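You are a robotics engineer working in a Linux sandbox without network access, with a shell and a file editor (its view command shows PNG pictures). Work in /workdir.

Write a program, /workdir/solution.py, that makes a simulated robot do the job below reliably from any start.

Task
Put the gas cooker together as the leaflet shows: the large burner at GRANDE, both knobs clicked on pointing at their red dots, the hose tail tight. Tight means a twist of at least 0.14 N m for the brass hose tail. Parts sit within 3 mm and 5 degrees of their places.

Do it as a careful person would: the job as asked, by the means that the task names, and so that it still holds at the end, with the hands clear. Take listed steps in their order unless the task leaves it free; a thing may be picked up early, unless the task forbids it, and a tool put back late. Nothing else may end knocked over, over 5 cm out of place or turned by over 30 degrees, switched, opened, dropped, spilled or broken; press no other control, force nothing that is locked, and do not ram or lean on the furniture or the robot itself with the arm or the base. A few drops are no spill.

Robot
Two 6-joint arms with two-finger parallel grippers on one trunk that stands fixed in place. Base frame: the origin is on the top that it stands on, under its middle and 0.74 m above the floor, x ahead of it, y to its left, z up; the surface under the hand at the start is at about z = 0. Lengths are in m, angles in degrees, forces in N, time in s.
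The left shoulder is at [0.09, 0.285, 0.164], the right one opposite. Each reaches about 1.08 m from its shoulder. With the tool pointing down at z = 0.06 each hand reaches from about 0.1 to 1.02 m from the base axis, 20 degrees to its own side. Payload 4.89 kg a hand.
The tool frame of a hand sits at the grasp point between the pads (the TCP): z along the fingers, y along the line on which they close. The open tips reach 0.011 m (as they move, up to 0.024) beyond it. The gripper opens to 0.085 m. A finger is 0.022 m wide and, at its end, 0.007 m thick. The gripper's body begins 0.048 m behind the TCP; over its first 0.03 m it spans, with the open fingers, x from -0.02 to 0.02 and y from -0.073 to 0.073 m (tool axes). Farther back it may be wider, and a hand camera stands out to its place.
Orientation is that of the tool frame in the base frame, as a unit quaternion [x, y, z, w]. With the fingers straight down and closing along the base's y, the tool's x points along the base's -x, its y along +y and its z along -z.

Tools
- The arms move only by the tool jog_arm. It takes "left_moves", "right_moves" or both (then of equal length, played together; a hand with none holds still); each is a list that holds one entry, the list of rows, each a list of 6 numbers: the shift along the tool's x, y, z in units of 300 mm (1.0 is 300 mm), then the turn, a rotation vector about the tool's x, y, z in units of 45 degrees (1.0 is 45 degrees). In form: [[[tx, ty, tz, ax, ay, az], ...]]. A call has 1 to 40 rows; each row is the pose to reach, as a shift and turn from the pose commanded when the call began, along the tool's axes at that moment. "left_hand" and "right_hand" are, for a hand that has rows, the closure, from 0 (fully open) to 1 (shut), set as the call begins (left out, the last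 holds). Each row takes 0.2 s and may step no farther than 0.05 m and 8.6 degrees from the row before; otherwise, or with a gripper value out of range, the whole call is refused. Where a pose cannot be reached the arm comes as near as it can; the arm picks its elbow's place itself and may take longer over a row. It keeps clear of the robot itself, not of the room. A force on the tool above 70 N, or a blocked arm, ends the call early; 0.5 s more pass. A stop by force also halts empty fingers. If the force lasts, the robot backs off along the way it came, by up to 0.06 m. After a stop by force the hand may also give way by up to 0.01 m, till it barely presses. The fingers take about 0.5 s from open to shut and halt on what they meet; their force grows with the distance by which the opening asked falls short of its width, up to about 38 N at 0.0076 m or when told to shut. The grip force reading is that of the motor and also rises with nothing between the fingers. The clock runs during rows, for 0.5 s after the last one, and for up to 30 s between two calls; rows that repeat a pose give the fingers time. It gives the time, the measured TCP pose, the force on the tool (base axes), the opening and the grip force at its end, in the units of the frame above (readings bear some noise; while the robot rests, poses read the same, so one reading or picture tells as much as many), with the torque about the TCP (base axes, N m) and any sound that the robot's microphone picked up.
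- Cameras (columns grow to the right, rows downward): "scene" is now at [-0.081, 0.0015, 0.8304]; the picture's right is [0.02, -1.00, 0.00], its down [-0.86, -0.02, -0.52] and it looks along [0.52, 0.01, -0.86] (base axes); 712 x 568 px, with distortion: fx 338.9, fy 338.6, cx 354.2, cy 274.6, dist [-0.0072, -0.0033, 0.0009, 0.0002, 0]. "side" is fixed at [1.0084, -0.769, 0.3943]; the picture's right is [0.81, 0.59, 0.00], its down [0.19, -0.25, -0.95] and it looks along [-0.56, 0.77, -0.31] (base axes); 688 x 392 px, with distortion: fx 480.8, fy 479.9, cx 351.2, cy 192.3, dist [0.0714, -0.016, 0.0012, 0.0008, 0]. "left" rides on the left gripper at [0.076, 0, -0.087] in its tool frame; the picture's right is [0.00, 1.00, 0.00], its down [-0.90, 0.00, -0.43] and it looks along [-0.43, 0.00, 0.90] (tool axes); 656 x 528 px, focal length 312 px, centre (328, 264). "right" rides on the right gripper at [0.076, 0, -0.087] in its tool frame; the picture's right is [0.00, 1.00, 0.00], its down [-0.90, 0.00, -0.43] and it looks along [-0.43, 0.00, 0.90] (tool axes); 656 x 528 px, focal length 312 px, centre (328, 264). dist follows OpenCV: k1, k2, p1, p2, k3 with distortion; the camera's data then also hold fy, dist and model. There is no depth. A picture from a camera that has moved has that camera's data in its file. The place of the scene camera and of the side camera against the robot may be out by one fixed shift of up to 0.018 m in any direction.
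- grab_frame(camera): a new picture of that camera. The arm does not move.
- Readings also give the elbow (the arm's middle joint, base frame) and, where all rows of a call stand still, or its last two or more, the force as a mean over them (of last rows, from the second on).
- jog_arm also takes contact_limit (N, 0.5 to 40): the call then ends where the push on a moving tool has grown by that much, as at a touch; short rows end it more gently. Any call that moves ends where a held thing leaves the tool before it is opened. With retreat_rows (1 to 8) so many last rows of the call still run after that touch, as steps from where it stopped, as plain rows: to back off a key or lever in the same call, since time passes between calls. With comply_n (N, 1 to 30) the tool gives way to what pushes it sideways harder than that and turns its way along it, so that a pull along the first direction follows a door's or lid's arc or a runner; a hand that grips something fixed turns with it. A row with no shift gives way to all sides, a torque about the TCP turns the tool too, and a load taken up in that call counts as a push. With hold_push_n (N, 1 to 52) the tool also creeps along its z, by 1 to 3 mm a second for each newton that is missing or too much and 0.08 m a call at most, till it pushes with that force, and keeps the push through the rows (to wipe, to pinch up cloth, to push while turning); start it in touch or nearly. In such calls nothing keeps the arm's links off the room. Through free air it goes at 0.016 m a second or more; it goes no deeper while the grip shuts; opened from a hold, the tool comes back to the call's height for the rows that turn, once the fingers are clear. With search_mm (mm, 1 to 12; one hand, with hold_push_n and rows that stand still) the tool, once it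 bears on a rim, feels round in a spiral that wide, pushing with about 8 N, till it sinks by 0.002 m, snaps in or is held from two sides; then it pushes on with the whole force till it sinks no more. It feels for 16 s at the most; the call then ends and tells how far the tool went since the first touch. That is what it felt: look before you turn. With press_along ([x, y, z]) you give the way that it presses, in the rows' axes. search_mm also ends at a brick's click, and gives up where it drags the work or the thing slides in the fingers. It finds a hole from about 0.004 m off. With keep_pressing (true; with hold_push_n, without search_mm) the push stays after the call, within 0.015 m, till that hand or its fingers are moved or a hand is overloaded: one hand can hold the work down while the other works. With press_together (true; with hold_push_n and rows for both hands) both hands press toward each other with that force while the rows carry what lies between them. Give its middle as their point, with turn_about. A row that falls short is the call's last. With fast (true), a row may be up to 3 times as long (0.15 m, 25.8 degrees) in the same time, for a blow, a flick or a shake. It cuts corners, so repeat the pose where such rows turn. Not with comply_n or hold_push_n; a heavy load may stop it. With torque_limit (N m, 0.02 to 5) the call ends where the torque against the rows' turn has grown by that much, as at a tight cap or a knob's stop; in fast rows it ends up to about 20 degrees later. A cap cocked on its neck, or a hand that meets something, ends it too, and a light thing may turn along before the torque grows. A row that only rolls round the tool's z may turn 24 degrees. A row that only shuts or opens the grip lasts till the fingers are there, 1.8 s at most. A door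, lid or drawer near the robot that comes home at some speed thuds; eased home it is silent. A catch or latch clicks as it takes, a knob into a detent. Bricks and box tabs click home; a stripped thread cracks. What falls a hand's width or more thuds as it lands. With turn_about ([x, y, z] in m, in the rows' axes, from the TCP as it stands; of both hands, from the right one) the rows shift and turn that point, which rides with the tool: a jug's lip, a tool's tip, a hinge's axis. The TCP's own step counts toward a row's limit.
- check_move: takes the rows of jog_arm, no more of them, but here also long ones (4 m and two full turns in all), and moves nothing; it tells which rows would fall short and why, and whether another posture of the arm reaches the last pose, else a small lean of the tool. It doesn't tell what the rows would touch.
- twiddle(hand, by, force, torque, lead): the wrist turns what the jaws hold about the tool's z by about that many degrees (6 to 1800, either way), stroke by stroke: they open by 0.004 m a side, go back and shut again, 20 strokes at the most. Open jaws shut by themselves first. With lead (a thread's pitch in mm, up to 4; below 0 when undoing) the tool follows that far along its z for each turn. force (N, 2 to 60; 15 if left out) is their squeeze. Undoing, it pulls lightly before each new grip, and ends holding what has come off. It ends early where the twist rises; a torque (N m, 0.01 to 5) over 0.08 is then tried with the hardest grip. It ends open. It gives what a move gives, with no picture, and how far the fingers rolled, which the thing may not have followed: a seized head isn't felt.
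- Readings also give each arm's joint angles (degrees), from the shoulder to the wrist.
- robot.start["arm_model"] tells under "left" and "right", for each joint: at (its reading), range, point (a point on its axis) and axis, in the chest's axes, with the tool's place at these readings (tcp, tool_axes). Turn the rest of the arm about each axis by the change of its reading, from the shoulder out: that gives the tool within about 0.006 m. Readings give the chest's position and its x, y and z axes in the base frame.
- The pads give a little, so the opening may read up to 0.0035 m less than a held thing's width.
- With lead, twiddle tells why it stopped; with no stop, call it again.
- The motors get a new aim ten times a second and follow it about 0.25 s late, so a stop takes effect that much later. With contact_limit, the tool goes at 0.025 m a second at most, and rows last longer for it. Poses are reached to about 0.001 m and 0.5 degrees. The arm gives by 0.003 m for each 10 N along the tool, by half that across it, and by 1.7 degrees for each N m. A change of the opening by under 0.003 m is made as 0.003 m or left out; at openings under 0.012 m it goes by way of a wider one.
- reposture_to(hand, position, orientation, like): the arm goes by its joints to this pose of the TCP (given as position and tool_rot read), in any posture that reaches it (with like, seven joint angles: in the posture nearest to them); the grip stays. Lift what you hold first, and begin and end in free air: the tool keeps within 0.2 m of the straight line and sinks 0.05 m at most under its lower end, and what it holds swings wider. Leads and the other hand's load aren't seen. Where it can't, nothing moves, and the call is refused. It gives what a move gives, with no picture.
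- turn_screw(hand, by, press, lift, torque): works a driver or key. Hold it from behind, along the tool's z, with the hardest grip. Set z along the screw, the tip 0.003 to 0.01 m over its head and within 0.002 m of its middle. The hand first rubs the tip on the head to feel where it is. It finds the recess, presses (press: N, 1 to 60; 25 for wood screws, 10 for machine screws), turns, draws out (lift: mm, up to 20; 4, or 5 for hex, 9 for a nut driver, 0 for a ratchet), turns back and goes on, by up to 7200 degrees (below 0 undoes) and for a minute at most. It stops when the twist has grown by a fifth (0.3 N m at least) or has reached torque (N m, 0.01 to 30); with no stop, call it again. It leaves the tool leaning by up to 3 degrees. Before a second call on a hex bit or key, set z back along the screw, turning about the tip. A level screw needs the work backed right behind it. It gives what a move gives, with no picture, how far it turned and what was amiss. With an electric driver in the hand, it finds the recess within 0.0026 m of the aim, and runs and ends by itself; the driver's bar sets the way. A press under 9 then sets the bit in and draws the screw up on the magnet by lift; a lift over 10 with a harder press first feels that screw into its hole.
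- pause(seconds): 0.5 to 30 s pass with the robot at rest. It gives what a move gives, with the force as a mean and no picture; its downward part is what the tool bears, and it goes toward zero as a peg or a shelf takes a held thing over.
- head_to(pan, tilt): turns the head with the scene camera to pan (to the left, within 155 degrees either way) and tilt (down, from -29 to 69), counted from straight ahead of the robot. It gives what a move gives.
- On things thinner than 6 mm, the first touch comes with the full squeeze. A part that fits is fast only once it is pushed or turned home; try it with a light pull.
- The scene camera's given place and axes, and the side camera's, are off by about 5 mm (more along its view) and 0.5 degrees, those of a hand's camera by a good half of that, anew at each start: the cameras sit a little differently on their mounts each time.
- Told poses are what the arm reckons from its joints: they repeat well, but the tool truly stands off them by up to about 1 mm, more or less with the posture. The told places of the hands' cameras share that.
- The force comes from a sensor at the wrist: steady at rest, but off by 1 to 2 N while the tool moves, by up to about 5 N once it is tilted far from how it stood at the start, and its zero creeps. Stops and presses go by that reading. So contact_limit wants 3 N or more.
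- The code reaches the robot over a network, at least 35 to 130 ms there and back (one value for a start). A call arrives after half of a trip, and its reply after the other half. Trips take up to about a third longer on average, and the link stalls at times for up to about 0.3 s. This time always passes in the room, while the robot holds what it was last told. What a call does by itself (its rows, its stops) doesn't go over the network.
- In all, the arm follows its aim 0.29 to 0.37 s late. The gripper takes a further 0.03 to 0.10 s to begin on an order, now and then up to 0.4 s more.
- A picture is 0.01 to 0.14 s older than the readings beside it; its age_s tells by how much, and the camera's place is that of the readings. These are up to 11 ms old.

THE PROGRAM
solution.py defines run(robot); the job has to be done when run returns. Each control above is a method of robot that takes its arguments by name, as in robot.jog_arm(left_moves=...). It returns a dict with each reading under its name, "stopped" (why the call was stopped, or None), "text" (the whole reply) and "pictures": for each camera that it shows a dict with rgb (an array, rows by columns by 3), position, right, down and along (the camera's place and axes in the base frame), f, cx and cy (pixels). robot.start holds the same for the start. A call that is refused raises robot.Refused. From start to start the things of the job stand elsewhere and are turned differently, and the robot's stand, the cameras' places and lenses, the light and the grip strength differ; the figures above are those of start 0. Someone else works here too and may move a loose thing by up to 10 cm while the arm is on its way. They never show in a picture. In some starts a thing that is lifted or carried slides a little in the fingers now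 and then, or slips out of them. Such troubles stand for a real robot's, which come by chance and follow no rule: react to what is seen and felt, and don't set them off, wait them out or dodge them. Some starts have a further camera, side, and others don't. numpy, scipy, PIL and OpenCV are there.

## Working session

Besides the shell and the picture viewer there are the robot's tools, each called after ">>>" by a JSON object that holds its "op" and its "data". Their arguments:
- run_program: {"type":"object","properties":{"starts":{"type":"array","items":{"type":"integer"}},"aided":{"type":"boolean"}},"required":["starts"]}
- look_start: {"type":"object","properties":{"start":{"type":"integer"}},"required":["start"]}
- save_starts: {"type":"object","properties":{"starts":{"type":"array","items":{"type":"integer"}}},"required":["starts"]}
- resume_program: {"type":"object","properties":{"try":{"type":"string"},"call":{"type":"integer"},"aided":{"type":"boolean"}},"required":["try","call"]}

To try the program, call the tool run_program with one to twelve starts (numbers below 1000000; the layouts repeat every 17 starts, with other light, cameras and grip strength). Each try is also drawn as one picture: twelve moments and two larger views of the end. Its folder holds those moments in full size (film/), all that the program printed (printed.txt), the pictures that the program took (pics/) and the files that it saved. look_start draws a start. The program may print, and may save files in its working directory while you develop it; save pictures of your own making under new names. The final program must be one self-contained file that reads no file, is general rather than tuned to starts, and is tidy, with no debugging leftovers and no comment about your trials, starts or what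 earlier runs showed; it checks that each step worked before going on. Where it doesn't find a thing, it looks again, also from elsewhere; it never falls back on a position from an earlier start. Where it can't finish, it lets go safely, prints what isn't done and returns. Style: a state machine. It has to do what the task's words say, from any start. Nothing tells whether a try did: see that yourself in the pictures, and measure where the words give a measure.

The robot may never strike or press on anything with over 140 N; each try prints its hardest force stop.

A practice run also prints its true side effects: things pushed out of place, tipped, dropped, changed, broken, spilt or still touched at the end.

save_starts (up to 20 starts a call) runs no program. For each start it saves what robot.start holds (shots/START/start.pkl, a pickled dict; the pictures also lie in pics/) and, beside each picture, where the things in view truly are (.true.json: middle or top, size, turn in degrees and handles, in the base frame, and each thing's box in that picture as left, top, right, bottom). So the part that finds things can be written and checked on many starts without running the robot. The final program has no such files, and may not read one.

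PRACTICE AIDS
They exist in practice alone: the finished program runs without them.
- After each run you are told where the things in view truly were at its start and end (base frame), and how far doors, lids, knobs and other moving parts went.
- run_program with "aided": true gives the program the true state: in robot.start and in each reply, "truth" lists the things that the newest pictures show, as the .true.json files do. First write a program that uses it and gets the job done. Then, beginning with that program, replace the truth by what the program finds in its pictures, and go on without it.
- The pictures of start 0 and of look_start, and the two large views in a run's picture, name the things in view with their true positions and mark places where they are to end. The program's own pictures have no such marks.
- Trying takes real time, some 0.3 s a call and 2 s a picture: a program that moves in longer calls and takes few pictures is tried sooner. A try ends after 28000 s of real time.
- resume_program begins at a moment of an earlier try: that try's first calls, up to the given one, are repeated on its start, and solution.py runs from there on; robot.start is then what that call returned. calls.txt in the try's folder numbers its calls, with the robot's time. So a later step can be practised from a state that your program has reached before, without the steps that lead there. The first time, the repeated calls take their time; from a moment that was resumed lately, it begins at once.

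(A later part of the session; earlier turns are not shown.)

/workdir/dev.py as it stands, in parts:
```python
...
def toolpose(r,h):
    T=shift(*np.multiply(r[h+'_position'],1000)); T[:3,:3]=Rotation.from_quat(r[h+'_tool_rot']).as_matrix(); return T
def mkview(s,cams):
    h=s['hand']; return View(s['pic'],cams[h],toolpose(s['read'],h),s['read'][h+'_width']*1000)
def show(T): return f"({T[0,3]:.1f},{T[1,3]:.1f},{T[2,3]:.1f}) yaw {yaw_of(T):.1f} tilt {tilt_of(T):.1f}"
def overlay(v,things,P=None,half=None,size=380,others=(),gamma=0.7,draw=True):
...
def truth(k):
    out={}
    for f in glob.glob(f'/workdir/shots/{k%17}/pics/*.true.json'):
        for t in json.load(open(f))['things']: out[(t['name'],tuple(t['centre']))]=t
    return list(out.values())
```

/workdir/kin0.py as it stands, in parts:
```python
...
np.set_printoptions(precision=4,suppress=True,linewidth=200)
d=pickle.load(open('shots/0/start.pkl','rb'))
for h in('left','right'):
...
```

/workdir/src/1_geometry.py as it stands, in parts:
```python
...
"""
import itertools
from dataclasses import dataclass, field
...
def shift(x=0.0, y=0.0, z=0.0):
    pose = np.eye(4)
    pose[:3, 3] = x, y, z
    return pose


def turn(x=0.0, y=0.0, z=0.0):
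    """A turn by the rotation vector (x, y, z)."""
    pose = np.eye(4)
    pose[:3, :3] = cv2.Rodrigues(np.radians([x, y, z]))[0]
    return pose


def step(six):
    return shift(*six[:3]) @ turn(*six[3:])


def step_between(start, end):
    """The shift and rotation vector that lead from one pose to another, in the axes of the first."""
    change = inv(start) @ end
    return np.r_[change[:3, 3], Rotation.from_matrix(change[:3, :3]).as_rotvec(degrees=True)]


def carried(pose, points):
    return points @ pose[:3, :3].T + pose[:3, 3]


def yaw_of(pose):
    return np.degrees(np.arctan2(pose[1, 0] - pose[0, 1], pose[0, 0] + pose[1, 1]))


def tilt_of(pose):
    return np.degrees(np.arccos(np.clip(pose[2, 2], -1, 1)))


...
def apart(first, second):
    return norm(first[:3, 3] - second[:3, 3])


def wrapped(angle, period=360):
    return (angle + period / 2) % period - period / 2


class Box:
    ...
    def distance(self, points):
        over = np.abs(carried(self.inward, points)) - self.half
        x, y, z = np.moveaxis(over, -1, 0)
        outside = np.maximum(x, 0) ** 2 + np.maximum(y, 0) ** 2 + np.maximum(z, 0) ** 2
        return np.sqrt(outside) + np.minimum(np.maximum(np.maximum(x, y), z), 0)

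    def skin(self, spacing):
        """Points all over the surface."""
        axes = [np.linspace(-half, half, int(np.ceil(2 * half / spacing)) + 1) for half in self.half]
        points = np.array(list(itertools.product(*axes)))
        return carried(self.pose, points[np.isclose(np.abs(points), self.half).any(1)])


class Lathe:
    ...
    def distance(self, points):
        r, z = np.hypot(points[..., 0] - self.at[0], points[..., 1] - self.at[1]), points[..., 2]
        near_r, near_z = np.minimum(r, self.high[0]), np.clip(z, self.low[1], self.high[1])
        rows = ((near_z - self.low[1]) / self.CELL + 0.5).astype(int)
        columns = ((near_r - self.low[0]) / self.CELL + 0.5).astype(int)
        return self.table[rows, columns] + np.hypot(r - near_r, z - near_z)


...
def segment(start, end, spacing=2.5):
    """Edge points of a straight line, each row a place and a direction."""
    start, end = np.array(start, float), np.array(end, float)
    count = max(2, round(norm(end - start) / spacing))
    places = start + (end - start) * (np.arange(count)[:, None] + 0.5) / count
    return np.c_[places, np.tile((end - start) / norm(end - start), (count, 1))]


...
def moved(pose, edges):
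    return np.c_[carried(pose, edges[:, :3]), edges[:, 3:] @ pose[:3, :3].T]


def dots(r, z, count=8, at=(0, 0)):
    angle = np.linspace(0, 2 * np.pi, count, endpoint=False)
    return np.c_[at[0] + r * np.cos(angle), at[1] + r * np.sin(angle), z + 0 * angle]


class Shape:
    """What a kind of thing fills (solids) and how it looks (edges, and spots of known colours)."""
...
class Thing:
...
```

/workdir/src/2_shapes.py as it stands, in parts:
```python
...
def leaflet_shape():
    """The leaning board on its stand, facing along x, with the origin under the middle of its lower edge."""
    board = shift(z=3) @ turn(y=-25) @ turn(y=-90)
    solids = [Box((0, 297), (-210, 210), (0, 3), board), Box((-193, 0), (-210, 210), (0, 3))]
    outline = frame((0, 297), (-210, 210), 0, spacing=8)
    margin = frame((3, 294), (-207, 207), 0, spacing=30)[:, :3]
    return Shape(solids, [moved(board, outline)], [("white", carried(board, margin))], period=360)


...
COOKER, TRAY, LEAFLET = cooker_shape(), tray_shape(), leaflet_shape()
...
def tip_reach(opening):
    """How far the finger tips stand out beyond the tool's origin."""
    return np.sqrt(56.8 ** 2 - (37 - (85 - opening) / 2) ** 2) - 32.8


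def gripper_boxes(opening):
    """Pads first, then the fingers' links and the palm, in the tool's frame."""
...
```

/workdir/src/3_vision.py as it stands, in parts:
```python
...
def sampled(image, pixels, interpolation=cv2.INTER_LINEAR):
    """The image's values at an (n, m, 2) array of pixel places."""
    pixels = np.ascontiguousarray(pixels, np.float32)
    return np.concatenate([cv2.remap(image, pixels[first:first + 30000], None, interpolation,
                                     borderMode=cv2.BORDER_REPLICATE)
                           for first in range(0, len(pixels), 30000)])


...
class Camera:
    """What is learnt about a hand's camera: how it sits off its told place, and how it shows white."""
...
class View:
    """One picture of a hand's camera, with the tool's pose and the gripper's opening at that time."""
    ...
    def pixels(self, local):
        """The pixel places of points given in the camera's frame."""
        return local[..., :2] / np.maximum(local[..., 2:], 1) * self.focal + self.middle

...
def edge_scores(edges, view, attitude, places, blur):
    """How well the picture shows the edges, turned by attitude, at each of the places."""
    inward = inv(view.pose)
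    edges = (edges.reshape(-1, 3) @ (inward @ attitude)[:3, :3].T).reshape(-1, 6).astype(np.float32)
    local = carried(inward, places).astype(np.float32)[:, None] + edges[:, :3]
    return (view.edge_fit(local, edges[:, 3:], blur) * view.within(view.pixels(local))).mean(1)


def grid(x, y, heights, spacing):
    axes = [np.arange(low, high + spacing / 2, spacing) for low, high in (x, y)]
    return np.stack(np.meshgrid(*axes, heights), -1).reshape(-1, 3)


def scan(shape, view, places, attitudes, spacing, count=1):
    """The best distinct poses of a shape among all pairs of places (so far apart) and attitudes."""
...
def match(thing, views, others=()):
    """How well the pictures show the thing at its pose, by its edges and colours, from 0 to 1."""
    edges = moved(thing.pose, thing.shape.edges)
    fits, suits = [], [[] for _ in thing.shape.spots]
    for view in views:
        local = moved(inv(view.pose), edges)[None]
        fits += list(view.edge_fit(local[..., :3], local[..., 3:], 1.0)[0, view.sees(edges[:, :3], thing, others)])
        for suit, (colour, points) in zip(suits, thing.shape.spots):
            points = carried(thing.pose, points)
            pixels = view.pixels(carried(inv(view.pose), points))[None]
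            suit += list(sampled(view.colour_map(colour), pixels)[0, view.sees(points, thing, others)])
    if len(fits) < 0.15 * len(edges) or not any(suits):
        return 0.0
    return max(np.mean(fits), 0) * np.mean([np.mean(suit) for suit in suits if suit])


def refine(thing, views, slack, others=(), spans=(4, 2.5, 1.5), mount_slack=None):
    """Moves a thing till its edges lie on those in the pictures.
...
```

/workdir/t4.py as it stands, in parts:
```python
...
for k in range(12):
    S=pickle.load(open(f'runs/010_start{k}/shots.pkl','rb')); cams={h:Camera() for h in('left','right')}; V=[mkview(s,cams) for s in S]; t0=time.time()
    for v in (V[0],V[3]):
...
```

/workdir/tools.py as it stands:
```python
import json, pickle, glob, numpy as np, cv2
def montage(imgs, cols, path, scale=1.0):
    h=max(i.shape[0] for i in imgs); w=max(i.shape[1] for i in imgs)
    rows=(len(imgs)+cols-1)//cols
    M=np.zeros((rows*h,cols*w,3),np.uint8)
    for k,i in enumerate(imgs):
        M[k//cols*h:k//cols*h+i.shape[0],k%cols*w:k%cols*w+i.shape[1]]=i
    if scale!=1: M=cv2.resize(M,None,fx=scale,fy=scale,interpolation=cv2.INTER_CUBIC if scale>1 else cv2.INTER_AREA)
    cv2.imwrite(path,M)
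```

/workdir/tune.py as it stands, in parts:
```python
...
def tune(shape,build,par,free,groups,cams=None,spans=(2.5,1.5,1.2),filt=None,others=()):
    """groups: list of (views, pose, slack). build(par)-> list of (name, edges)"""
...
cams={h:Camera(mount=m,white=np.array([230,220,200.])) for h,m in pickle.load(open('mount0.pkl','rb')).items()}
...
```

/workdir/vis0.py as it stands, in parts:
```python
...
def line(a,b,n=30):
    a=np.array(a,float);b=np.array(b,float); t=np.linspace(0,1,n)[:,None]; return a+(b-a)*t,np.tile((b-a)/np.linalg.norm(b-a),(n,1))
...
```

View /workdir/view/a.png

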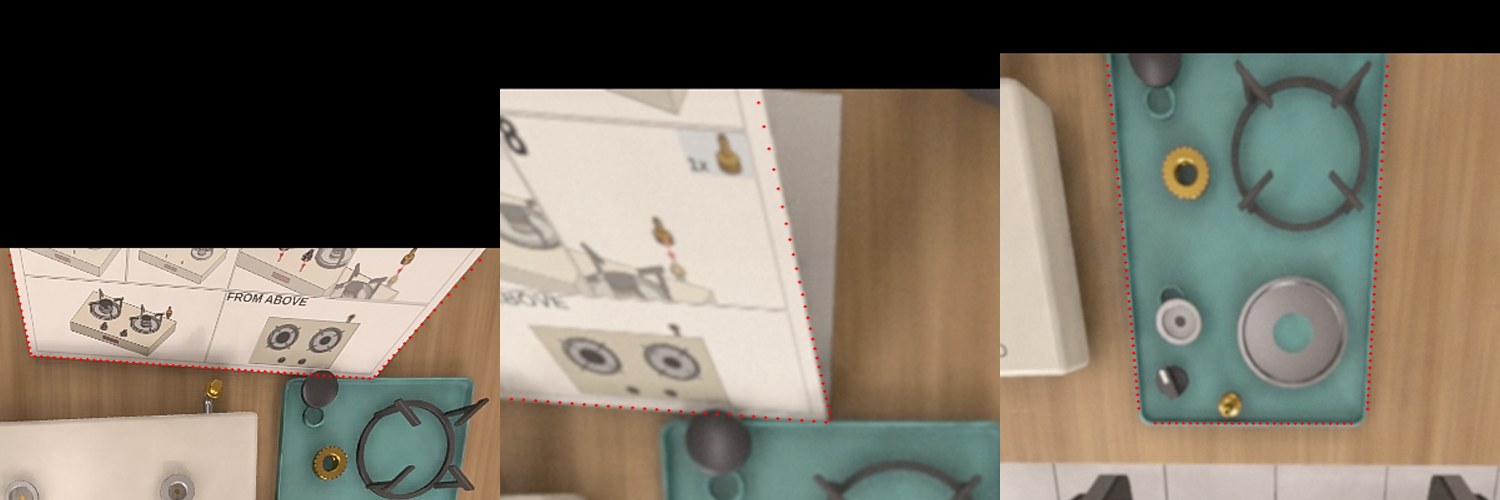

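```bash
cd /workdir && cat > t6.py <<'E'
from dev import *
def yaws(a,b,s): return [turn(z=y) for y in np.arange(a,b,s)]
def axes(h,q):
    s=1 if h=='left' else -1; P=shift(60,420*s,164)@turn(z=-s*q[0]); return P,s
for k in (0,2,3,4,5,7,8,10):
    S=pickle.load(open(f'runs/010_start{k}/shots.pkl','rb')); cams={h:Camera() for h in('left','right')}; V=[mkview(s,cams) for s in S]
    for v in (V[0],V[3]):
        c=sampled(v.image,v.pixels(carried(inv(v.pose),grid((400,600),(-200,200),[66],8)))[None])[0]
        v.camera.white=np.median(c[c[:,2]>=np.percentile(c[:,2],65)],0)
    out=[]
    for v in (V[0],V[3]):
        c=Thing(COOKER,scan(COOKER,v,grid((350,680),(-280,280),[0],8),yaws(0,360,4),8)[0]); refine(c,[v],[10,10,.01,.01,.01,3],spans=(10,6,3))
        tc=[t for t in truth(k) if 'body' in t['name']][0]; off=carried(c.pose,np.array([0,17,0.]))[:2]-np.array(tc['centre'][:2])*1000
        L=Thing(LEAFLET,scan(LEAFLET,v,grid((180,400),(-160,160),[0],6),yaws(-30,31,3),6)[0]); refine(L,[v],[10,10,.01,.01,.01,3],spans=(10,6,3)); L.pose=shift(*-off)@L.pose
        out.append(show(L.pose))
    for h in('left','right'):
        P,s=axes(h,[-27.7]); a=np.radians(np.arange(0,360,5))
        cap=L.distance(carried(P,np.array([[0,-s*y,0.] for y in np.arange(100,159,2)]))).min()-60
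        cyl=L.distance(carried(P,np.array([[58*np.cos(t),-s*y,58*np.sin(t)] for t in a for y in range(140,201,5)]))).min()
        out.append(f'{h} capsule {cap:.1f} cyl200 {cyl:.1f}')
    print(k,out)
ims=[]
for k in range(17):
    d=pickle.load(open(f'shots/{k}/start.pkl','rb')); p=d['pictures']['scene']; K=np.array([[p['f'],0,p['cx']],[0,p['fy'],p['cy']],[0,0,1]]); K2=K.copy(); K2[1,1]=p['f']
    p['rgb']=cv2.undistort(p['rgb'],K,p['dist'],None,K2); v=View(p,Camera(),shift(z=3000),85)
    tc=[t for t in truth(k) if 'body' in t['name']][0]; c=Thing(COOKER,shift(*np.array(tc['centre'][:2])*1000)@turn(z=tc['yaw'])@shift(y=-17))
    refine(c,[v],[.01]*6,spans=(10,6,3,2),mount_slack=[15,15,5,.3,.3,.3])
    sh=Shape(LEAFLET.solids,[LEAFLET.edges[LEAFLET.edges[:,2]>262],segment((-193,-200,3),(-193,200,3),8),segment((-190,-210,3),(-150,-210,3),4),segment((-190,210,3),(-150,210,3),4),LEAFLET.edges[(LEAFLET.edges[:,2]>100)&(abs(LEAFLET.edges[:,1])>209)]])
    G=grid((240,340),(-160,160),[0],3); best=max(((s:=edge_scores(sh.edges,v,a,G,1.5)).max(),i,G[s.argmax()]) for i,a in enumerate(yaws(-12,13,1)))
    L=Thing(sh,shift(*best[2])@turn(z=best[1]-12)); refine(L,[v],[10,10,.01,.01,.01,3],spans=(3,2)); lim={}
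    for h in('left','right'):
        lim[h]=None
        for pan in range(0,-70,-1):
            P,s=axes(h,[pan])
            if Thing(LEAFLET,L.pose).distance(carried(P,np.array([[0,-s*y,0.] for y in np.arange(100,159,2)]))).min()-60<0: lim[h]=pan; break
    need={}
    for t in truth(k):
        x,y=np.array(t['centre'][:2])*1000; s=np.sign(y); pan=np.degrees(np.arctan2(420-abs(y),x-60)-np.arcsin(134/np.hypot(420-abs(y),x-60)))
        if pan<-14 and 'tray' not in t['name']: need[('L' if s>0 else 'R')+t['name'].split()[-1]]=round(pan)
    print(k,show(L.pose),lim,need)
    if k in(2,4,10,13): ims.append(overlay(v,[L],np.array([150,0,100.]),190))
    pickle.dump(L.pose,open(f'shots/{k}/leaflet.pkl','wb'))
montage(ims,4,'view/a.png')
E
python3 t6.py
```

```text
0 ['(275.9,-40.6,0.0) yaw -5.3 tilt 0.0', '(309.9,-36.3,-0.0) yaw 3.0 tilt 0.0', 'left capsule 76.7 cyl200 83.8', 'right capsule 43.1 cyl200 32.2']
2 ['(304.3,84.8,-0.0) yaw -3.5 tilt 0.0', '(305.6,85.9,-0.0) yaw -3.7 tilt 0.0', 'left capsule 36.0 cyl200 25.1', 'right capsule 117.9 cyl200 126.6']
3 ['(292.0,-39.8,-0.0) yaw -1.3 tilt 0.0', '(309.3,-39.4,-0.0) yaw 3.1 tilt 0.0', 'left capsule 79.0 cyl200 86.3', 'right capsule 42.0 cyl200 30.7']
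4 ['(297.1,-121.2,0.0) yaw 0.6 tilt 0.0', '(310.8,-113.4,0.0) yaw 4.5 tilt 0.0', 'left capsule 145.5 cyl200 154.2', 'right capsule 40.9 cyl200 29.9']
5 ['(285.9,-26.4,-0.0) yaw -0.8 tilt 0.0', '(302.7,-22.1,-0.0) yaw 3.5 tilt 0.0', 'left capsule 61.1 cyl200 68.2', 'right capsule 43.2 cyl200 35.5']
7 ['(272.4,-40.4,0.0) yaw 2.8 tilt 0.0', '(294.1,-39.5,-0.0) yaw 7.4 tilt 0.0', 'left capsule 72.6 cyl200 82.5', 'right capsule 41.7 cyl200 30.1']
8 ['(275.8,-42.4,0.0) yaw -1.6 tilt 0.0', '(305.3,-41.3,-0.0) yaw 4.7 tilt 0.0', 'left capsule 78.3 cyl200 87.0', 'right capsule 42.9 cyl200 31.3']
10 ['(293.0,-87.0,-0.0) yaw 3.1 tilt 0.0', '(305.4,-84.7,0.0) yaw 7.1 tilt 0.0', 'left capsule 118.5 cyl200 127.9', 'right capsule 45.4 cyl200 34.1']
0 (287.4,45.8,0.0) yaw -4.5 tilt 0.0 {'left': None, 'right': None} {'Rsupport': -19}
1 (279.9,-40.3,0.0) yaw -11.4 tilt 0.0 {'left': None, 'right': -21} {'Rsupport': -20}
2 (284.6,-38.8,0.0) yaw 5.4 tilt 0.0 {'left': None, 'right': None} {'Rdish': -15, 'Rsupport': -20}
3 (292.7,44.6,0.0) yaw -0.7 tilt 0.0 {'left': None, 'right': None} {'Rsupport': -20}
4 (307.3,-157.8,0.0) yaw 1.2 tilt 0.0 {'left': None, 'right': -42} {'Rdish': -24, 'Rring': -15, 'Rcap': -48, 'Rsupport': -35}
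5 (300.3,50.9,0.0) yaw -1.0 tilt 0.0 {'left': None, 'right': None} {'Rsupport': -20}
6 (302.5,-56.5,0.0) yaw 2.4 tilt 0.0 {'left': None, 'right': None} {'Rsupport': -20}
7 (275.8,-76.5,0.0) yaw 1.5 tilt 0.0 {'left': None, 'right': -29} {'Rsupport': -20}
8 (293.1,53.8,0.0) yaw -2.3 tilt 0.0 {'left': None, 'right': None} {'Rsupport': -20}
9 (291.4,-54.9,0.0) yaw -0.4 tilt 0.0 {'left': None, 'right': -37} {'Rsupport': -20}
10 (295.4,-126.0,0.0) yaw 1.9 tilt 0.0 {'left': None, 'right': -38} {'Rdish': -19, 'Rsupport': -28}
11 (293.8,47.5,-0.0) yaw -6.9 tilt 0.0 {'left': None, 'right': None} {'Rsupport': -20}
12 (283.6,-0.5,0.0) yaw 0.5 tilt 0.0 {'left': None, 'right': None} {'Rsupport': -17}
13 (289.8,50.1,0.0) yaw -2.3 tilt 0.0 {'left': None, 'right': None} {'Lsupport': -18}
14 (289.2,1.9,-0.0) yaw -3.2 tilt 0.0 {'left': None, 'right': None} {'Rsupport': -20}
15 (283.1,-9.3,0.0) yaw 6.4 tilt 0.0 {'left': None, 'right': None} {'Lsupport': -18}
16 (287.5,-23.2,0.0) yaw 3.0 tilt 0.0 {'left': None, 'right': None} {'Lsupport': -19}
```

View /workdir/view/a.png

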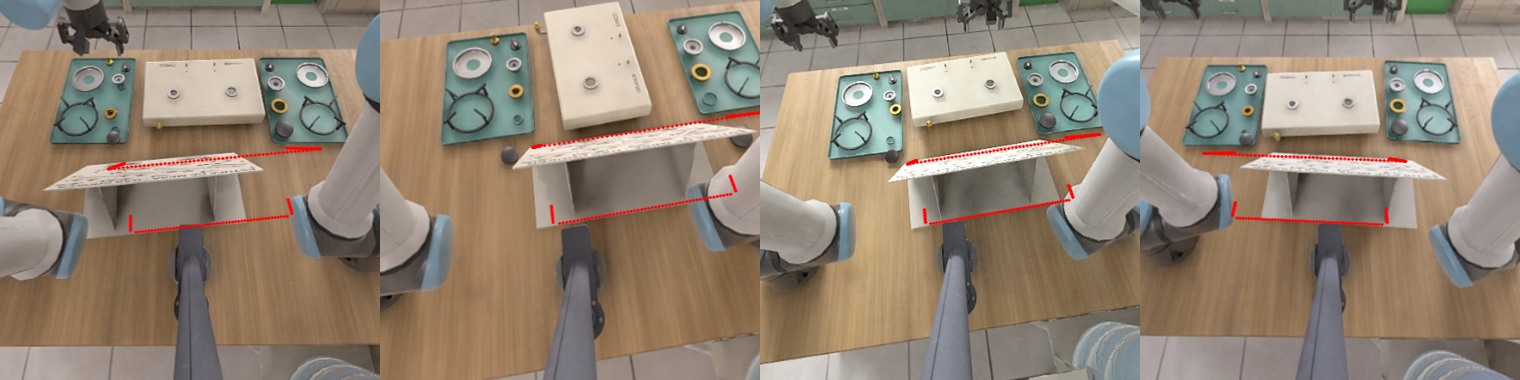

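```bash
cd /workdir && cat > t7.py <<'E'
from tune import *
d=pickle.load(open('shots/0/start.pkl','rb'))
def sv(name):
    p=d['pictures'][name]; K=np.array([[p['f'],0,p['cx']],[0,p['fy'],p['cy']],[0,0,1]]); K2=K.copy(); K2[1,1]=p['f']
    p['rgb']=cv2.undistort(p['rgb'],K,p['dist'],None,K2); v=View(p,Camera(),shift(z=3000),85)
    refine(Thing(COOKER,shift(519.1,-22,0)@turn(z=93.45)),[v],[.01]*6,spans=(10,6,3,2),mount_slack=[15,15,10,.3,.3,.3]); return v
S=pickle.load(open('runs/010_start0/shots.pkl','rb'))
V=[sv('scene'),sv('side'),mkview(S[0],cams),mkview(S[2],cams),View(d['pictures']['right'],cams['right'],toolpose(d,'right'),85)]
def build(p):
    b=shift(z=p['z0'])@turn(y=-p['a'])@turn(y=-90); f=lambda a,c,n:moved(b,np.c_[np.linspace(a,c,n),np.tile(np.subtract(c,a)/norm(np.subtract(c,a)),(n,1))])
    return [('low',f((0,-200,0),(0,200,0),40)),('top',f((p['L'],-200,0),(p['L'],200,0),40))]+[('side',f((10,s*p['w'],0),(310,s*p['w'],0),40)) for s in(-1,1)]
sh=Shape([Box((0,1),(0,1),(-9,-8))])
p,poses=tune(sh,build,dict(z0=3,a=35,L=322,w=210),['z0','a','L','w'],[(V,shift(277,-40,0)@turn(z=-5),[5,5,.001,.001,.001,1])],spans=(8,5,3,2))
L=Thing(Shape(sh.solids,[e for _,e in build(p)]),poses[0])
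montage([overlay(v,[L],None,None,500) for v in V[:2]+V[4:]],3,'view/a.png')
E
python3 t7.py
```

```text
{'z0': 5.14, 'a': 33.05, 'L': 311.7, 'w': 211.29}
low:n163 w0.90 e0.21; top:n80 w0.51 e0.34; side:n198 w0.76 e0.69;
['(277.9,-39.8,0.0) yaw -5.1 tilt 0.0'] []
```

View /workdir/view/a.png

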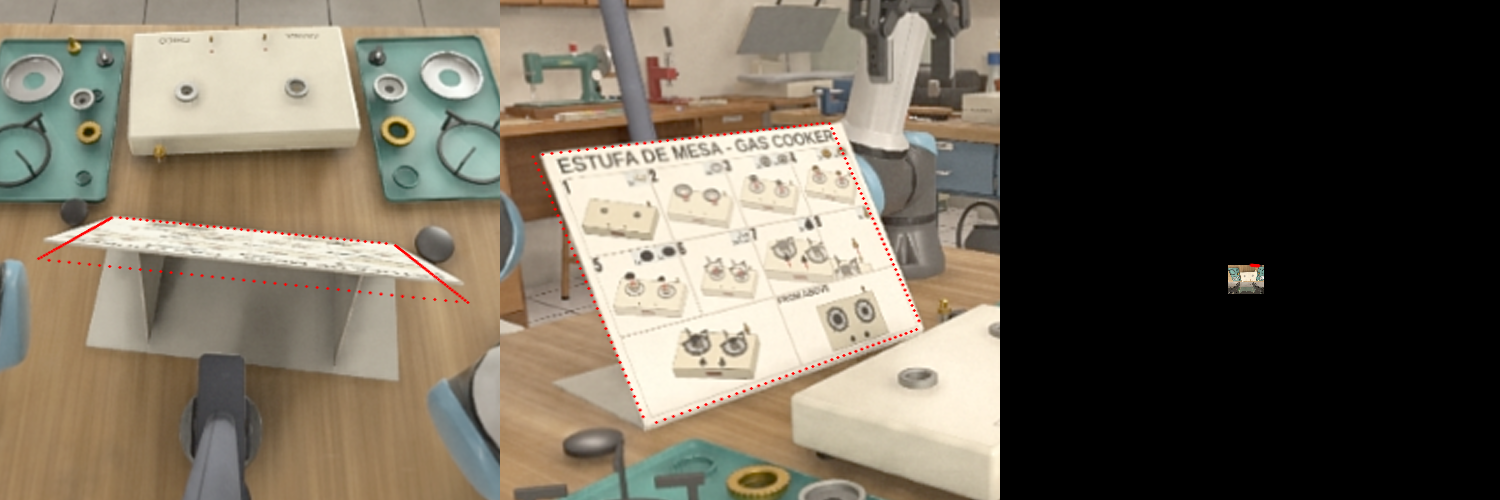

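```bash
cd /workdir && sed -i 's/a=35,L=322/a=30,L=301/; s/(310,s/(290,s/; s/V\[:2\]+V\[4:\]\],3/V[:2]],2/' t7.py && python3 t7.py
```

```text
{'z0': 4.13, 'a': 29.66, 'L': 304.58, 'w': 212.82}
low:n163 w0.90 e0.33; top:n80 w1.00 e0.33; side:n203 w0.90 e0.19;
['(277.6,-39.0,0.0) yaw -5.2 tilt 0.0'] []
```

View /workdir/view/a.png

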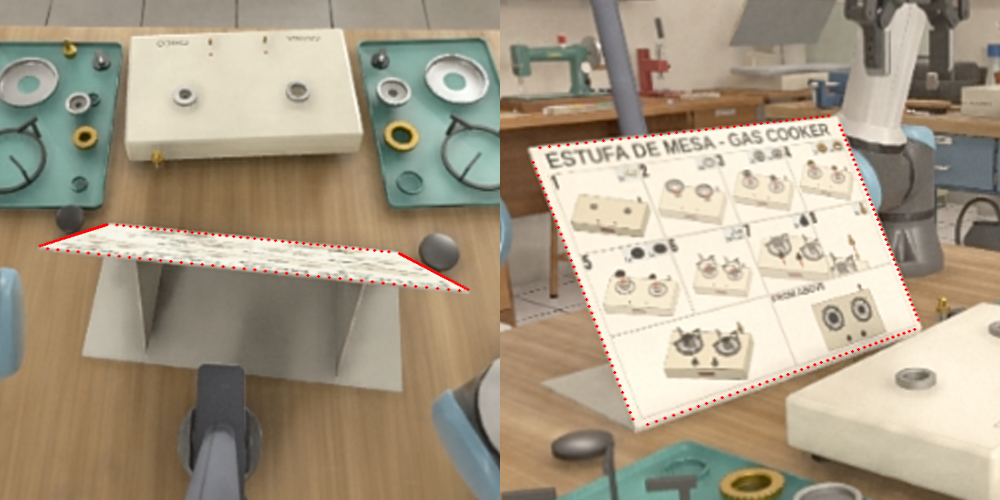

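```bash
cd /workdir && sed -i 's/board = shift(z=3) @ turn(y=-25)/board = shift(z=3) @ turn(y=-30)/; s/Box((0, 297), (-210, 210), (0, 3), board)/Box((0, 302), (-210, 210), (0, 3), board)/; s/frame((0, 297), (-210, 210), 0/frame((0, 302), (-211, 211), 0/; s/frame((3, 294)/frame((3, 299)/' src/2_shapes.py && python3 - <<'E'
s=open('/workdir/t6.py').read()
s=s.replace("if Thing(LEAFLET,L.pose).distance(carried(P,np.array([[0,-s*y,0.] for y in np.arange(100,159,2)]))).min()-60<0","if Thing(LEAFLET,L.pose).distance(carried(P,np.array([[66*np.cos(t),-s*y,66*np.sin(t)] for t in np.radians(np.arange(0,360,5)) for y in range(140,209,2)]))).min()<1")
s=s.replace("out.append(show(L.pose))","pass").replace("print(k,out)","print(k,out[0] if k==2 else out[1])")
open('/workdir/t6.py','w').write(s)
E
python3 t6.py
```

```text
0 right capsule 23.8 cyl200 13.8
2 left capsule 16.6 cyl200 5.9
3 right capsule 29.9 cyl200 18.6
4 right capsule 24.6 cyl200 13.6
5 right capsule 24.8 cyl200 18.9
7 right capsule 21.7 cyl200 10.2
8 right capsule 23.0 cyl200 11.6
10 right capsule 25.1 cyl200 13.9
0 (279.1,-39.3,0.0) yaw -5.6 tilt 0.0 {'left': None, 'right': -8} {'Rsupport': -19}
1 (272.5,-16.3,0.0) yaw -2.8 tilt 0.0 {'left': None, 'right': None} {'Rsupport': -20}
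2 (269.9,81.4,0.0) yaw 5.1 tilt 0.0 {'left': -7, 'right': None} {'Rdish': -15, 'Rsupport': -20}
3 (290.3,-39.5,0.0) yaw -1.5 tilt 0.0 {'left': None, 'right': -15} {'Rsupport': -20}
4 (303.1,-122.7,0.0) yaw 0.9 tilt 0.0 {'left': None, 'right': -22} {'Rdish': -24, 'Rring': -15, 'Rcap': -48, 'Rsupport': -35}
5 (285.0,-26.6,0.0) yaw -0.5 tilt 0.0 {'left': None, 'right': -15} {'Rsupport': -20}
6 (283.5,21.2,0.0) yaw 1.5 tilt 0.0 {'left': None, 'right': None} {'Rsupport': -20}
7 (273.9,-38.0,0.0) yaw 2.1 tilt 0.0 {'left': None, 'right': -14} {'Rsupport': -20}
8 (279.7,-39.0,0.0) yaw -2.1 tilt 0.0 {'left': None, 'right': -12} {'Rsupport': -20}
9 (289.4,-7.7,0.0) yaw -0.5 tilt 0.0 {'left': None, 'right': None} {'Rsupport': -20}
10 (293.0,-83.7,0.0) yaw 2.7 tilt 0.0 {'left': None, 'right': -20} {'Rdish': -19, 'Rsupport': -28}
11 (275.9,-7.6,0.0) yaw -6.2 tilt 0.0 {'left': None, 'right': None} {'Rsupport': -20}
12 (284.6,-55.9,0.0) yaw 0.0 tilt 0.0 {'left': None, 'right': -15} {'Rsupport': -17}
13 (283.6,-32.3,0.0) yaw -3.3 tilt 0.0 {'left': None, 'right': -11} {'Lsupport': -18}
14 (267.6,-69.9,0.0) yaw -2.3 tilt 0.0 {'left': None, 'right': -8} {'Rsupport': -20}
15 (280.5,26.0,0.0) yaw 6.3 tilt 0.0 {'left': -7, 'right': None} {'Lsupport': -18}
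16 (279.6,14.2,0.0) yaw 0.6 tilt 0.0 {'left': None, 'right': None} {'Lsupport': -19}
```

```bash
cd /workdir/src && cat > 4_arms.py <<'E'

# ---------------------------------------------------------------- the arms

DOWN = np.diag([-1.0, 1.0, -1.0, 1.0])  # the fingers straight down, closing along y
SHOULDER = np.array([60.0, -420.0, 164.0])  # of the right arm; the left is its mirror image
UPPER_ARM, FOREARM, WRIST_SIDE, WRIST_AHEAD, WRIST_TO_TOOL = 425.0, 392.0, 134.0, 100.0, 242.0
FULL_OPENING = 85.0


def balls(start, end, radius, count):
    return np.c_[np.linspace(start, end, count), np.full(count, radius)]


def housing_balls():
    """The drum at the foot of the upper arm, which swings forward when the arm turns outward."""
    return np.array([(62 * np.cos(angle), side, 62 * np.sin(angle), 6)
                     for angle in np.radians(range(0, 360, 15)) for side in (142, 172, 202)])


LINK_BALLS = [
    housing_balls(),
    np.r_[balls((0, 138, 90), (0, 138, UPPER_ARM), 58, 8), balls((0, 0, UPPER_ARM), (0, 140, UPPER_ARM), 68, 3)],
    balls((0, 7, 60), (0, 7, FOREARM), 48, 8),
    np.r_[balls((0, 50, 0), (0, WRIST_SIDE, 0), 52, 3), balls((-20, WRIST_SIDE, 0), (100, WRIST_SIDE, 0), 52, 3)],
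    np.r_[balls((0, 0, -270), (0, 0, -125), 46, 5), balls((50, 0, -108), (82, 0, -100), 28, 2)],
]


@functools.cache
def gripper_skin(opening):
    """Points on the pads, and points on the rest of the gripper."""
    boxes = gripper_boxes(opening)
    return np.vstack([box.skin(5.5) for box in boxes[:2]]), np.vstack([box.skin(16) for box in boxes[2:]])


class Trouble(Exception):
    """A step did not go as planned."""


class Dropped(Trouble):
    """The held part left the fingers."""


class Hand:
    """One arm with its gripper and camera.

    A posture is (pan, lift, elbow, pitch, swing, roll), as the right arm would take it.
    """

    def __init__(self, link, name):
        self.link, self.name = link, name
        self.side = 1 if name == "left" else -1
        self.mirror = np.diag([1.0, -self.side, 1.0, 1.0])
        self.camera = Camera()
        self.rest = shift(390, 270 * self.side, 480) @ DOWN

    @property
    def tool(self):
        pose = shift(*np.multiply(self.link.reading[self.name + "_position"], 1000))
        pose[:3, :3] = Rotation.from_quat(self.link.reading[self.name + "_tool_rot"]).as_matrix()
        return pose

    @property
    def opening(self):
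        return float(np.clip(1000 * self.link.reading[self.name + "_width"], 0, FULL_OPENING))

    def posture(self, tool, spare=5.0):
        """The posture for a pose of the tool, or None where there is none with so many degrees to spare."""
        tool = self.mirror @ tool @ self.mirror
        x, y, z = tool[:3, 3] - WRIST_TO_TOOL * tool[:3, 2] - SHOULDER
        if np.hypot(x, y) < WRIST_SIDE + 10:
            return None
        pan = np.degrees(np.arctan2(y, x) - np.arcsin(WRIST_SIDE / np.hypot(x, y)))
        pitch, swing, roll = Rotation.from_matrix((turn(z=-pan) @ tool @ DOWN)[:3, :3]).as_euler("YXZ", degrees=True)
        ahead = np.sqrt(x * x + y * y - WRIST_SIDE ** 2) - WRIST_AHEAD * np.cos(np.radians(pitch))
        up = z + WRIST_AHEAD * np.sin(np.radians(pitch))
        reach = np.hypot(ahead, up)
        if not 150 + 3 * spare < reach < 812 - 2 * spare or abs(roll) > 176 - spare or abs(swing) > 75 - spare:
            return None
        elbow = np.arccos((reach ** 2 - UPPER_ARM ** 2 - FOREARM ** 2) / (2 * UPPER_ARM * FOREARM))
        lift = np.arctan2(ahead, up) - np.arctan2(FOREARM * np.sin(elbow), UPPER_ARM + FOREARM * np.cos(elbow))
        return np.array([pan, np.degrees(lift), np.degrees(elbow), pitch, swing, roll])

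    def frames(self, posture):
        """The poses of the housing, upper arm, forearm, wrist and tool, before they are mirrored."""
        pan, lift, elbow, pitch, swing, roll = posture
        housing = shift(*SHOULDER) @ turn(z=pan)
        upper = housing @ turn(y=lift)
        fore = upper @ shift(z=UPPER_ARM) @ turn(y=elbow)
        wrist = fore @ shift(z=FOREARM) @ turn(y=pitch - lift - elbow)
        tool = wrist @ shift(WRIST_AHEAD, WRIST_SIDE) @ turn(x=swing) @ turn(z=roll) @ DOWN @ shift(z=WRIST_TO_TOOL)
        return housing, upper, fore, wrist, tool

    def tool_at(self, posture):
        return self.mirror @ self.frames(posture)[-1] @ self.mirror

    def body(self, posture):
        """Balls (place and radius) that cover the arm and the camera."""
        return np.vstack([np.c_[carried(self.mirror @ pose, link[:, :3]), link[:, 3]]
                          for pose, link in zip(self.frames(posture), LINK_BALLS)])

    def look(self):
        picture = self.link.robot.grab_frame(camera=self.name)["pictures"][self.name]
        return View(picture, self.camera, self.tool, self.opening)

    def jog(self, rows, opening=None, **options):
        """Plays rows (shift and turn from the present pose). Tells whether a touch ended them."""
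        options[self.name + "_moves"] = [(np.array(rows) / [300, 300, 300, 45, 45, 45]).tolist()]
        if opening is not None:
            options[self.name + "_hand"] = float(np.clip(1 - opening / FULL_OPENING, 0, 1))
        reply = self.link.call("jog_arm", **options)
        stopped = reply["stopped"] or ""
        if "left the tool" in stopped:
            raise Dropped(stopped)
        feeling = options.keys() & {"contact_limit", "hold_push_n", "torque_limit"}
        if (stopped and not feeling) or "out of reach" in reply["text"]:
            raise Trouble(stopped or "a pose was out of reach")
        return bool(stopped)

    def follow(self, path, opening=None, stride=45.0, **options):
        """Goes through a close series of poses in as few rows as will do. Tells whether a touch ended it."""
        done = 0
        while done < len(path):
            start, rows = self.tool, [np.zeros(6)]
            ahead = [step_between(start, pose) for pose in path[done:]]
            for row, following in zip(ahead, ahead[1:] + [None]):
                done += 1
                if following is None or norm((following - rows[-1])[:3]) > stride or norm((following - rows[-1])[3:]) > 8.2:
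                    rows.append(row)
                    if len(rows) > 36 or norm(row[3:]) > 150:
                        break
            if self.jog(rows[1:], opening, **options):
                return True
        return False

    def straight(self, goal, opening=None, stride=45.0, **options):
        start = self.tool
        change = step_between(start, goal)
        count = int(max(norm(change[:3]) / min(stride, 8), norm(change[3:]) / 2)) + 1
        return self.follow([start @ step(change * k / count) for k in range(1, count + 1)], opening, stride, **options)

    def settle(self, goal, stride=45.0):
        """Goes straight to a pose and takes out what is left of the error."""
        for _ in range(4):
            error = step_between(self.tool, goal)
            if norm(error[:3]) < 0.35 and norm(error[3:]) < 0.3:
                break
            self.straight(goal, stride=stride)

    def grip(self, opening):
        self.jog(np.zeros((3, 6)), opening)

    def press(self, force, rows=5, **options):
        """Pushes straight down with a force."""
        self.jog(np.zeros((rows, 6)), hold_push_n=force, press_along=(-self.tool[2, :3]).tolist(), **options)


class Link:
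    """The robot, with its newest readings and the sounds that it has heard."""

    def __init__(self, robot):
        self.robot, self.reading, self.sounds = robot, robot.start, []

    def call(self, control, **arguments):
        try:
            self.reading = getattr(self.robot, control)(**arguments)
        except self.robot.Refused as refusal:
            raise Trouble(f"the robot refused: {refusal}") from refusal
        self.sounds += [line for line in self.reading["text"].split("\n") if line.startswith("heard")]
        return self.reading

E
sed -i 's/^import itertools/import enum\nimport functools\nimport itertools/' 1_geometry.py
cd /workdir && grep -h "heard" -r runs/*/printed.txt | cut -c1-200 | sort | uniq -c | sort -rn | head -5; grep -h -i "rolled" -r runs/*/printed.txt | cut -c1-600 | head -3; grep -h -i "reach" -r runs/*/printed.txt | cut -c1-250 | sort | uniq | head -6
```

```text
      1 knob 35 ([0.6039, -0.0623, 0.1009], 'F', [-9.1, -4.4, 35.7], 'T', [-0.1, 0.19, -0.03], 'w', 0.012, 37.3, ["right joints allow a turn about the tool's z of: [150.0, -190.0]", 'heard: snap', 'hardest pr
([0.3757, 0.0991, 0.1016], 'F', [-0.1, -0.3, 0.8], 'T', [0.02, -0.03, 0.0], 'w', 0.0, 31.3, ['hardest press of base, trunk or arm so far: 82 N', 'stops so far: 10', 'fingers rolled: 0.0', 'strokes: 0', 'stopped: the jaws are shut, and hold nothing'])
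([0.3757, 0.0991, 0.1016], 'F', [-0.1, -0.2, 0.7], 'T', [0.03, -0.02, 0.0], 'w', 0.0, 30.3, ['hardest press of base, trunk or arm so far: 82 N', 'stops so far: 10', 'fingers rolled: 0.0', 'strokes: 0', 'stopped: the jaws are shut, and hold nothing'])
([0.3757, 0.0991, 0.1016], 'F', [-0.1, -0.4, 0.7], 'T', [0.03, -0.04, 0.0], 'w', 0.0, 30.9, ['hardest press of base, trunk or arm so far: 82 N', 'stops so far: 10', 'fingers rolled: 0.0', 'strokes: 0', 'stopped: the jaws are shut, and hold nothing'])
STOP None ["right hand out of reach, approached as far as the arm can: row 1 (row 1: the arm would meet the robot's body; short by 0.01 m and 0.0 degrees)"]
STOP None ["right hand out of reach, approached as far as the arm can: row 1 (row 1: the arm would meet the robot's body; short by 0.029 m and 0.0 degrees)"]
STOP None ["right hand out of reach, approached as far as the arm can: row 1 (row 1: the arm would meet the robot's body; short by 0.032 m and 0.0 degrees)"]
STOP None ["right hand out of reach, approached as far as the arm can: row 3 (row 3: the arm would meet the robot's body; short by 0.009 m and 0.0 degrees)"]
STOP stopped in row 15 (right hand): the arm was blocked (upper arm on something outside); the commanded pose is now the measured one ['right hand out of reach, approached as far as the arm can: row 15 (row 15: joint 3 at its end (1 is at the shoulde
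STOP stopped in row 2 (right hand): the arm was blocked (upper arm on something outside); the commanded pose is now the measured one ['right hand out of reach, approached as far as the arm can: row 2 (row 2: joint 3 at its end (1 is at the shoulder);
```

```bash
cd /workdir/src && cat > 5_parts.py <<'E'

# ---------------------------------------------------------------- the parts and how they are taken

LEANS = (0, 8, -8, 15, -15, 22, -22, 30, -30)
ALL_ROUND = range(0, 360, 15)


@dataclass(eq=False)
class Grip:
    pose: np.ndarray  # of the tool, in the part's frame
    width: float
    opening: float
    cost: float


def grips(width, heights, azimuths=ALL_ROUND, offsets=((0, 0),), leans=LEANS):
    """Ways to take a part, the plainest first: the finger tips at a height, leaning about the closing line."""
    ways = []
    for height, azimuth, offset, lean, gap in itertools.product(heights, azimuths, offsets, leans, (16, 9)):
        pose = turn(z=azimuth) @ shift(*offset, height) @ DOWN @ turn(y=lean) @ shift(z=-tip_reach(width))
        ways.append(Grip(pose, width, width + gap, (lean / 10) ** 2 + 1.5 * abs(height - heights[0]) + 2 * (gap < 16)))
    return sorted(ways, key=lambda way: way.cost)


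@dataclass(eq=False)
class Part(Thing):
    name: str = ""
    side: int = CHICO
    seat: np.ndarray = None  # its place, in the cooker's frame
    entry: float = 0.0  # how far above its place it can first touch
    grips: list = None
    base: "Part" = None  # the part that it is set into, if that is not the cooker
    fitted: bool = False
    attempts: int = 0
    failed_grips: list = field(default_factory=list)

    @property
    def middle(self):
        return carried(self.pose, self.shape.edges[:, :3].mean(0))


def leaflet_steps():
    """The parts in the order of the leaflet, a list for each of its steps."""
    dishes, heads, rings, caps, supports, knobs = [], [], [], [], [], []
    for side, size in ((GRANDE, "large"), (CHICO, "small")):
        r = BURNER_RADIUS[side]

        def part(name, shape, place, height, entry, ways, base=None):
            return Part(shape, None, name.format(size), side, shift(*place[side], height), entry, ways, base)

        dishes.append(part("the {} burner's drip dish", DISH, SOCKET, 66, 8,
                           grips(4.3, (5.5, 7, 8.5), offsets=((0, 49.9), (0, -49.9)))))
        heads.append(part("the {} burner head", HEAD[side], SOCKET, 67, 7, grips(2 * r, (11, 14))))
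        rings.append(part("the {} flame ring", RING[side], SOCKET, 84, 6, grips(2 * r, (7, 9)), heads[-1]))
        caps.append(part("the {} burner cap", CAP[side], SOCKET, 93, 6,
                         grips(2 * r + 2, (4.5, 6, 7.5, 9)), rings[-1]))
        supports.append(part("the {} burner's pan support", SUPPORT, SOCKET, 66, 12,
                             grips(5, (44, 46.5), range(45, 360, 90), ((41, 0), (-41, 0)))))
        knobs.append(part("the {} burner's knob", KNOB, SPINDLE, 68, 11.5,
                          grips(12, (12.3,), (90, -90), leans=(0, 8, -8))))
    tail = Part(TAIL, None, "the hose tail", CHICO, shift(*INLET, 68), 10, grips(22.8, (3.5, 6), leans=(0,)))
    return [dishes, heads[::-1], rings, caps[::-1], supports, knobs, [tail]]


def attitudes(shape, fineness=1):
    """The upright attitudes to try for a shape whose turn is unknown."""
    spacing = 360 if not shape.period else np.degrees(6 / shape.size) / fineness
    return [turn(z=yaw) for yaw in np.arange(0, shape.period or 1, spacing)]

E
cat > 6_scene.py <<'E'

# ---------------------------------------------------------------- what stands where

FLAT = (10, 10, 0.01, 0.01, 0.01, 3)  # the slack of a thing that stands on the table
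PAD_MARGIN, BODY_MARGIN, ARM_MARGIN = 4.0, 10.0, 25.0


def crowding(gaps, margin):
    """A cost for the least of some gaps: 0 from the margin on, 16 at a touch."""
    return 16 * max(0.0, 1 - gaps.min() / margin) ** 2


class Scene:
    """The things on the table, as far as they have been found."""

    def __init__(self):
        self.cooker, self.leaflet = Thing(COOKER), Thing(LEAFLET)
        self.trays = {side: Thing(TRAY) for side in (-1, 1)}
        self.parts = [part for parts in leaflet_steps() for part in parts]
        self.mistaken = []

    def known(self):
        things = [self.cooker, self.leaflet, *self.trays.values(), *self.parts]
        return [thing for thing in things if thing.pose is not None]

    def missing(self):
        return [part for part in self.parts if part.pose is None]

    def gaps(self, points, without=None, reach=15.0):
        """How far each point is from the nearest thing, where that is less than reach."""
        gaps = points[:, 2].copy()
        for thing in self.known():
            near = norm(points - thing.pose[:3, 3], axis=1) < thing.shape.size + reach
            if thing is not without and near.any():
                gaps[near] = np.minimum(gaps[near], thing.distance(points[near]))
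        return gaps

    def places(self, middle, radius, spacing):
        """Where a loose part could stand near a point: on the table, in a tray or on the cooker."""
        places = grid((middle[0] - radius, middle[0] + radius), (middle[1] - radius, middle[1] + radius), [3], spacing)
        places = places[norm(places[:, :2] - middle[:2], axis=1) <= radius]
        on_plate = (np.abs(carried(inv(self.cooker.pose), places)[:, :2]) < (180, 110)).all(1)
        places[on_plate, 2] = PLATE_TOP + 1
        return places

    def seat_of(self, part):
        """Where a part belongs, centred on the part that takes it."""
        seat = self.cooker.pose @ part.seat
        if part.base:
            seat[:2, 3] = part.base.middle[:2]
        return seat

    def misfit(self, part):
        """How far a part is off its place: sideways, in height, in tilt and in turn."""
        off = inv(self.cooker.pose @ part.seat) @ part.pose
        twist = wrapped(yaw_of(off), part.shape.period) if part.shape.period else 0.0
        return np.array([norm(off[:2, 3]), off[2, 3], tilt_of(off), twist])

    # -- finding things in pictures

    def find_cooker(self, view):
        if view.camera.white is None:
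            plate = view.pixels(carried(inv(view.pose), grid((400, 600), (-200, 200), [PLATE_TOP], 8)))
            colours = sampled(view.image, plate[None])[0]
            view.camera.white = np.median(colours[colours[:, 2] >= np.percentile(colours[:, 2], 65)], axis=0)
        found = scan(COOKER, view, grid((320, 700), (-320, 320), [0], 8), attitudes(COOKER, 0.4), 8)
        guesses = [Thing(COOKER, pose @ turn(z=flip)) for pose in found for flip in (0, 180)]
        score, best = best_fit(guesses, [view], FLAT, self.fitted(), (10, 6, 3))
        if score > 0.3:
            self.move_cooker(best.pose)
        return score > 0.3

    def fitted(self):
        return [part for part in self.parts if part.fitted]

    def move_cooker(self, pose):
        for part in self.fitted():
            part.pose = pose @ inv(self.cooker.pose) @ part.pose
        self.cooker.pose = pose

    def follow_cooker(self, view, others):
        """Brings the cooker's pose up to date from a close picture. Tells whether it is still about there."""
        score, cooker = best_fit([Thing(COOKER, self.cooker.pose)], [view], (1.5, 1.5, 0.01, 0.01, 0.01, 0.2),
                                 [thing for thing in others if thing is not self.cooker], (4, 2.5, 1.5))
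        if score > 0.3:
            self.move_cooker(cooker.pose)
        return score > 0.3

    def find_fixture(self, thing, view, places, turns):
        """Finds the leaflet or a tray; one that the picture doesn't show well is left as it was."""
        guesses = [Thing(thing.shape, pose) for pose in scan(thing.shape, view, places, turns, 6)]
        score, best = best_fit(guesses, [view], FLAT, [self.cooker], (8, 5, 3))
        if score > 0.4:
            thing.pose = best.pose

    def find_leaflet(self, view):
        turns = [turn(z=yaw) for yaw in range(-36, 37, 3)]
        self.find_fixture(self.leaflet, view, grid((160, 420), (-220, 220), [0], 6), turns)

    def find_tray(self, side, view):
        places = grid((330, 640), sorted((120 * side, 600 * side)), [0], 6)
        self.find_fixture(self.trays[side], view, places, attitudes(TRAY, 0.6))

    def is_taken(self, thing, by_other_than=None):
        """Whether a sighting is really something else that is known to be there."""
        others = [(part.shape, part.middle) for part in self.parts if part.pose is not None and part is not by_other_than]
        others += [(shape, place) for shape, place in self.mistaken if shape is thing.shape]
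        middle = carried(thing.pose, thing.shape.edges[:, :3].mean(0))
        buried = self.cooker.distance(carried(thing.pose, np.array([[0.0, 0.0, 12.0]])))[0] < -1
        return buried or any(norm(middle - place) < 0.6 * min(shape.size, thing.shape.size, 30) + 8
                             for shape, place in others)

    def sightings(self, shape, view, places, turns, spacing, count):
        """Likely poses of a shape in one picture, with their scores."""
        others = [thing for thing in self.known() if thing.shape is not shape]
        slack = (3, 3, 2, 3, 3, 8 if shape.period else 0.01)
        return [best_fit([Thing(shape, pose)], [view], slack, others, (3, 1.5))
                for pose in scan(shape, view, places, turns, spacing, count)]

    def find_missing(self, view, middle, radius):
        places = self.places(middle, radius, 3)
        sightings = [sighting for shape in {part.shape for part in self.missing()}
                     for sighting in self.sightings(shape, view, places, attitudes(shape), 3, 4)]
        for score, thing in sorted(sightings, key=lambda sighting: -sighting[0]):
            takers = [part for part in self.missing() if part.shape is thing.shape]
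            if takers and score > (0.25 if thing.shape is TAIL else 0.52) and not self.is_taken(thing):
                takers[0].pose = thing.pose

    def sort_pairs(self):
        """Gives each burner the dish, support and knob that were laid out with its head."""
        large_head = next(part for part in self.parts if part.shape is HEAD[GRANDE])
        for shape in (DISH, SUPPORT, KNOB):
            pair = sorted((part for part in self.parts if part.shape is shape), key=lambda part: part.side)
            poses = sorted((part.pose for part in pair), key=lambda pose: apart(pose, large_head.pose))
            for part, pose in zip(pair, poses):
                part.pose = pose

    def sight(self, part, view):
        """Finds a part in a close picture: where it was, else round about. Tells whether it is there."""
        x, y, z = part.pose[:3, 3]
        near = grid((x - 9, x + 9), (y - 9, y + 9), [z], 1), [shift(-x, -y, -z) @ part.pose], 1, 1
        wide = self.places(np.array([x, y]), 140, 2), attitudes(part.shape, 1.5), 2, 3
        for search in (near, wide):
            for score, thing in sorted(self.sightings(part.shape, view, *search), key=lambda sighting: -sighting[0]):
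                if score > 0.4 and (search is near or not self.is_taken(thing, part)):
                    part.pose = thing.pose
                    return True
        return False

    def measure(self, part, views):
        """Fits a part, tilt and all, to close pictures from different sides. Gives the score."""
        middle = part.shape.edges[:, :3].mean(0)
        tilts = [np.eye(4)] + [turn(*(12 * axis)) for axis in dots(1, 0, 6)]
        guesses = [Thing(part.shape, part.pose @ shift(*middle) @ tilt @ shift(*-middle)) for tilt in tilts]
        others = [thing for thing in self.known() if thing is not part]
        slack = (3, 3, 3, 8, 8, 5 if part.shape.period else 0.01)
        score, best = best_fit(guesses, views, slack, others, (4, 2.5, 1.5))
        part.pose = best.pose
        return score

E
cat >> 3_vision.py <<'E'

def best_fit(guesses, views, slack, others, spans):
    """Refines each guess at a thing's pose. Gives the best one's score, and that guess."""
    for guess in guesses:
        refine(guess, views, slack, others, spans)
    return max(((match(guess, views, others), guess) for guess in guesses), key=lambda fit: fit[0], default=(0.0, None))

E
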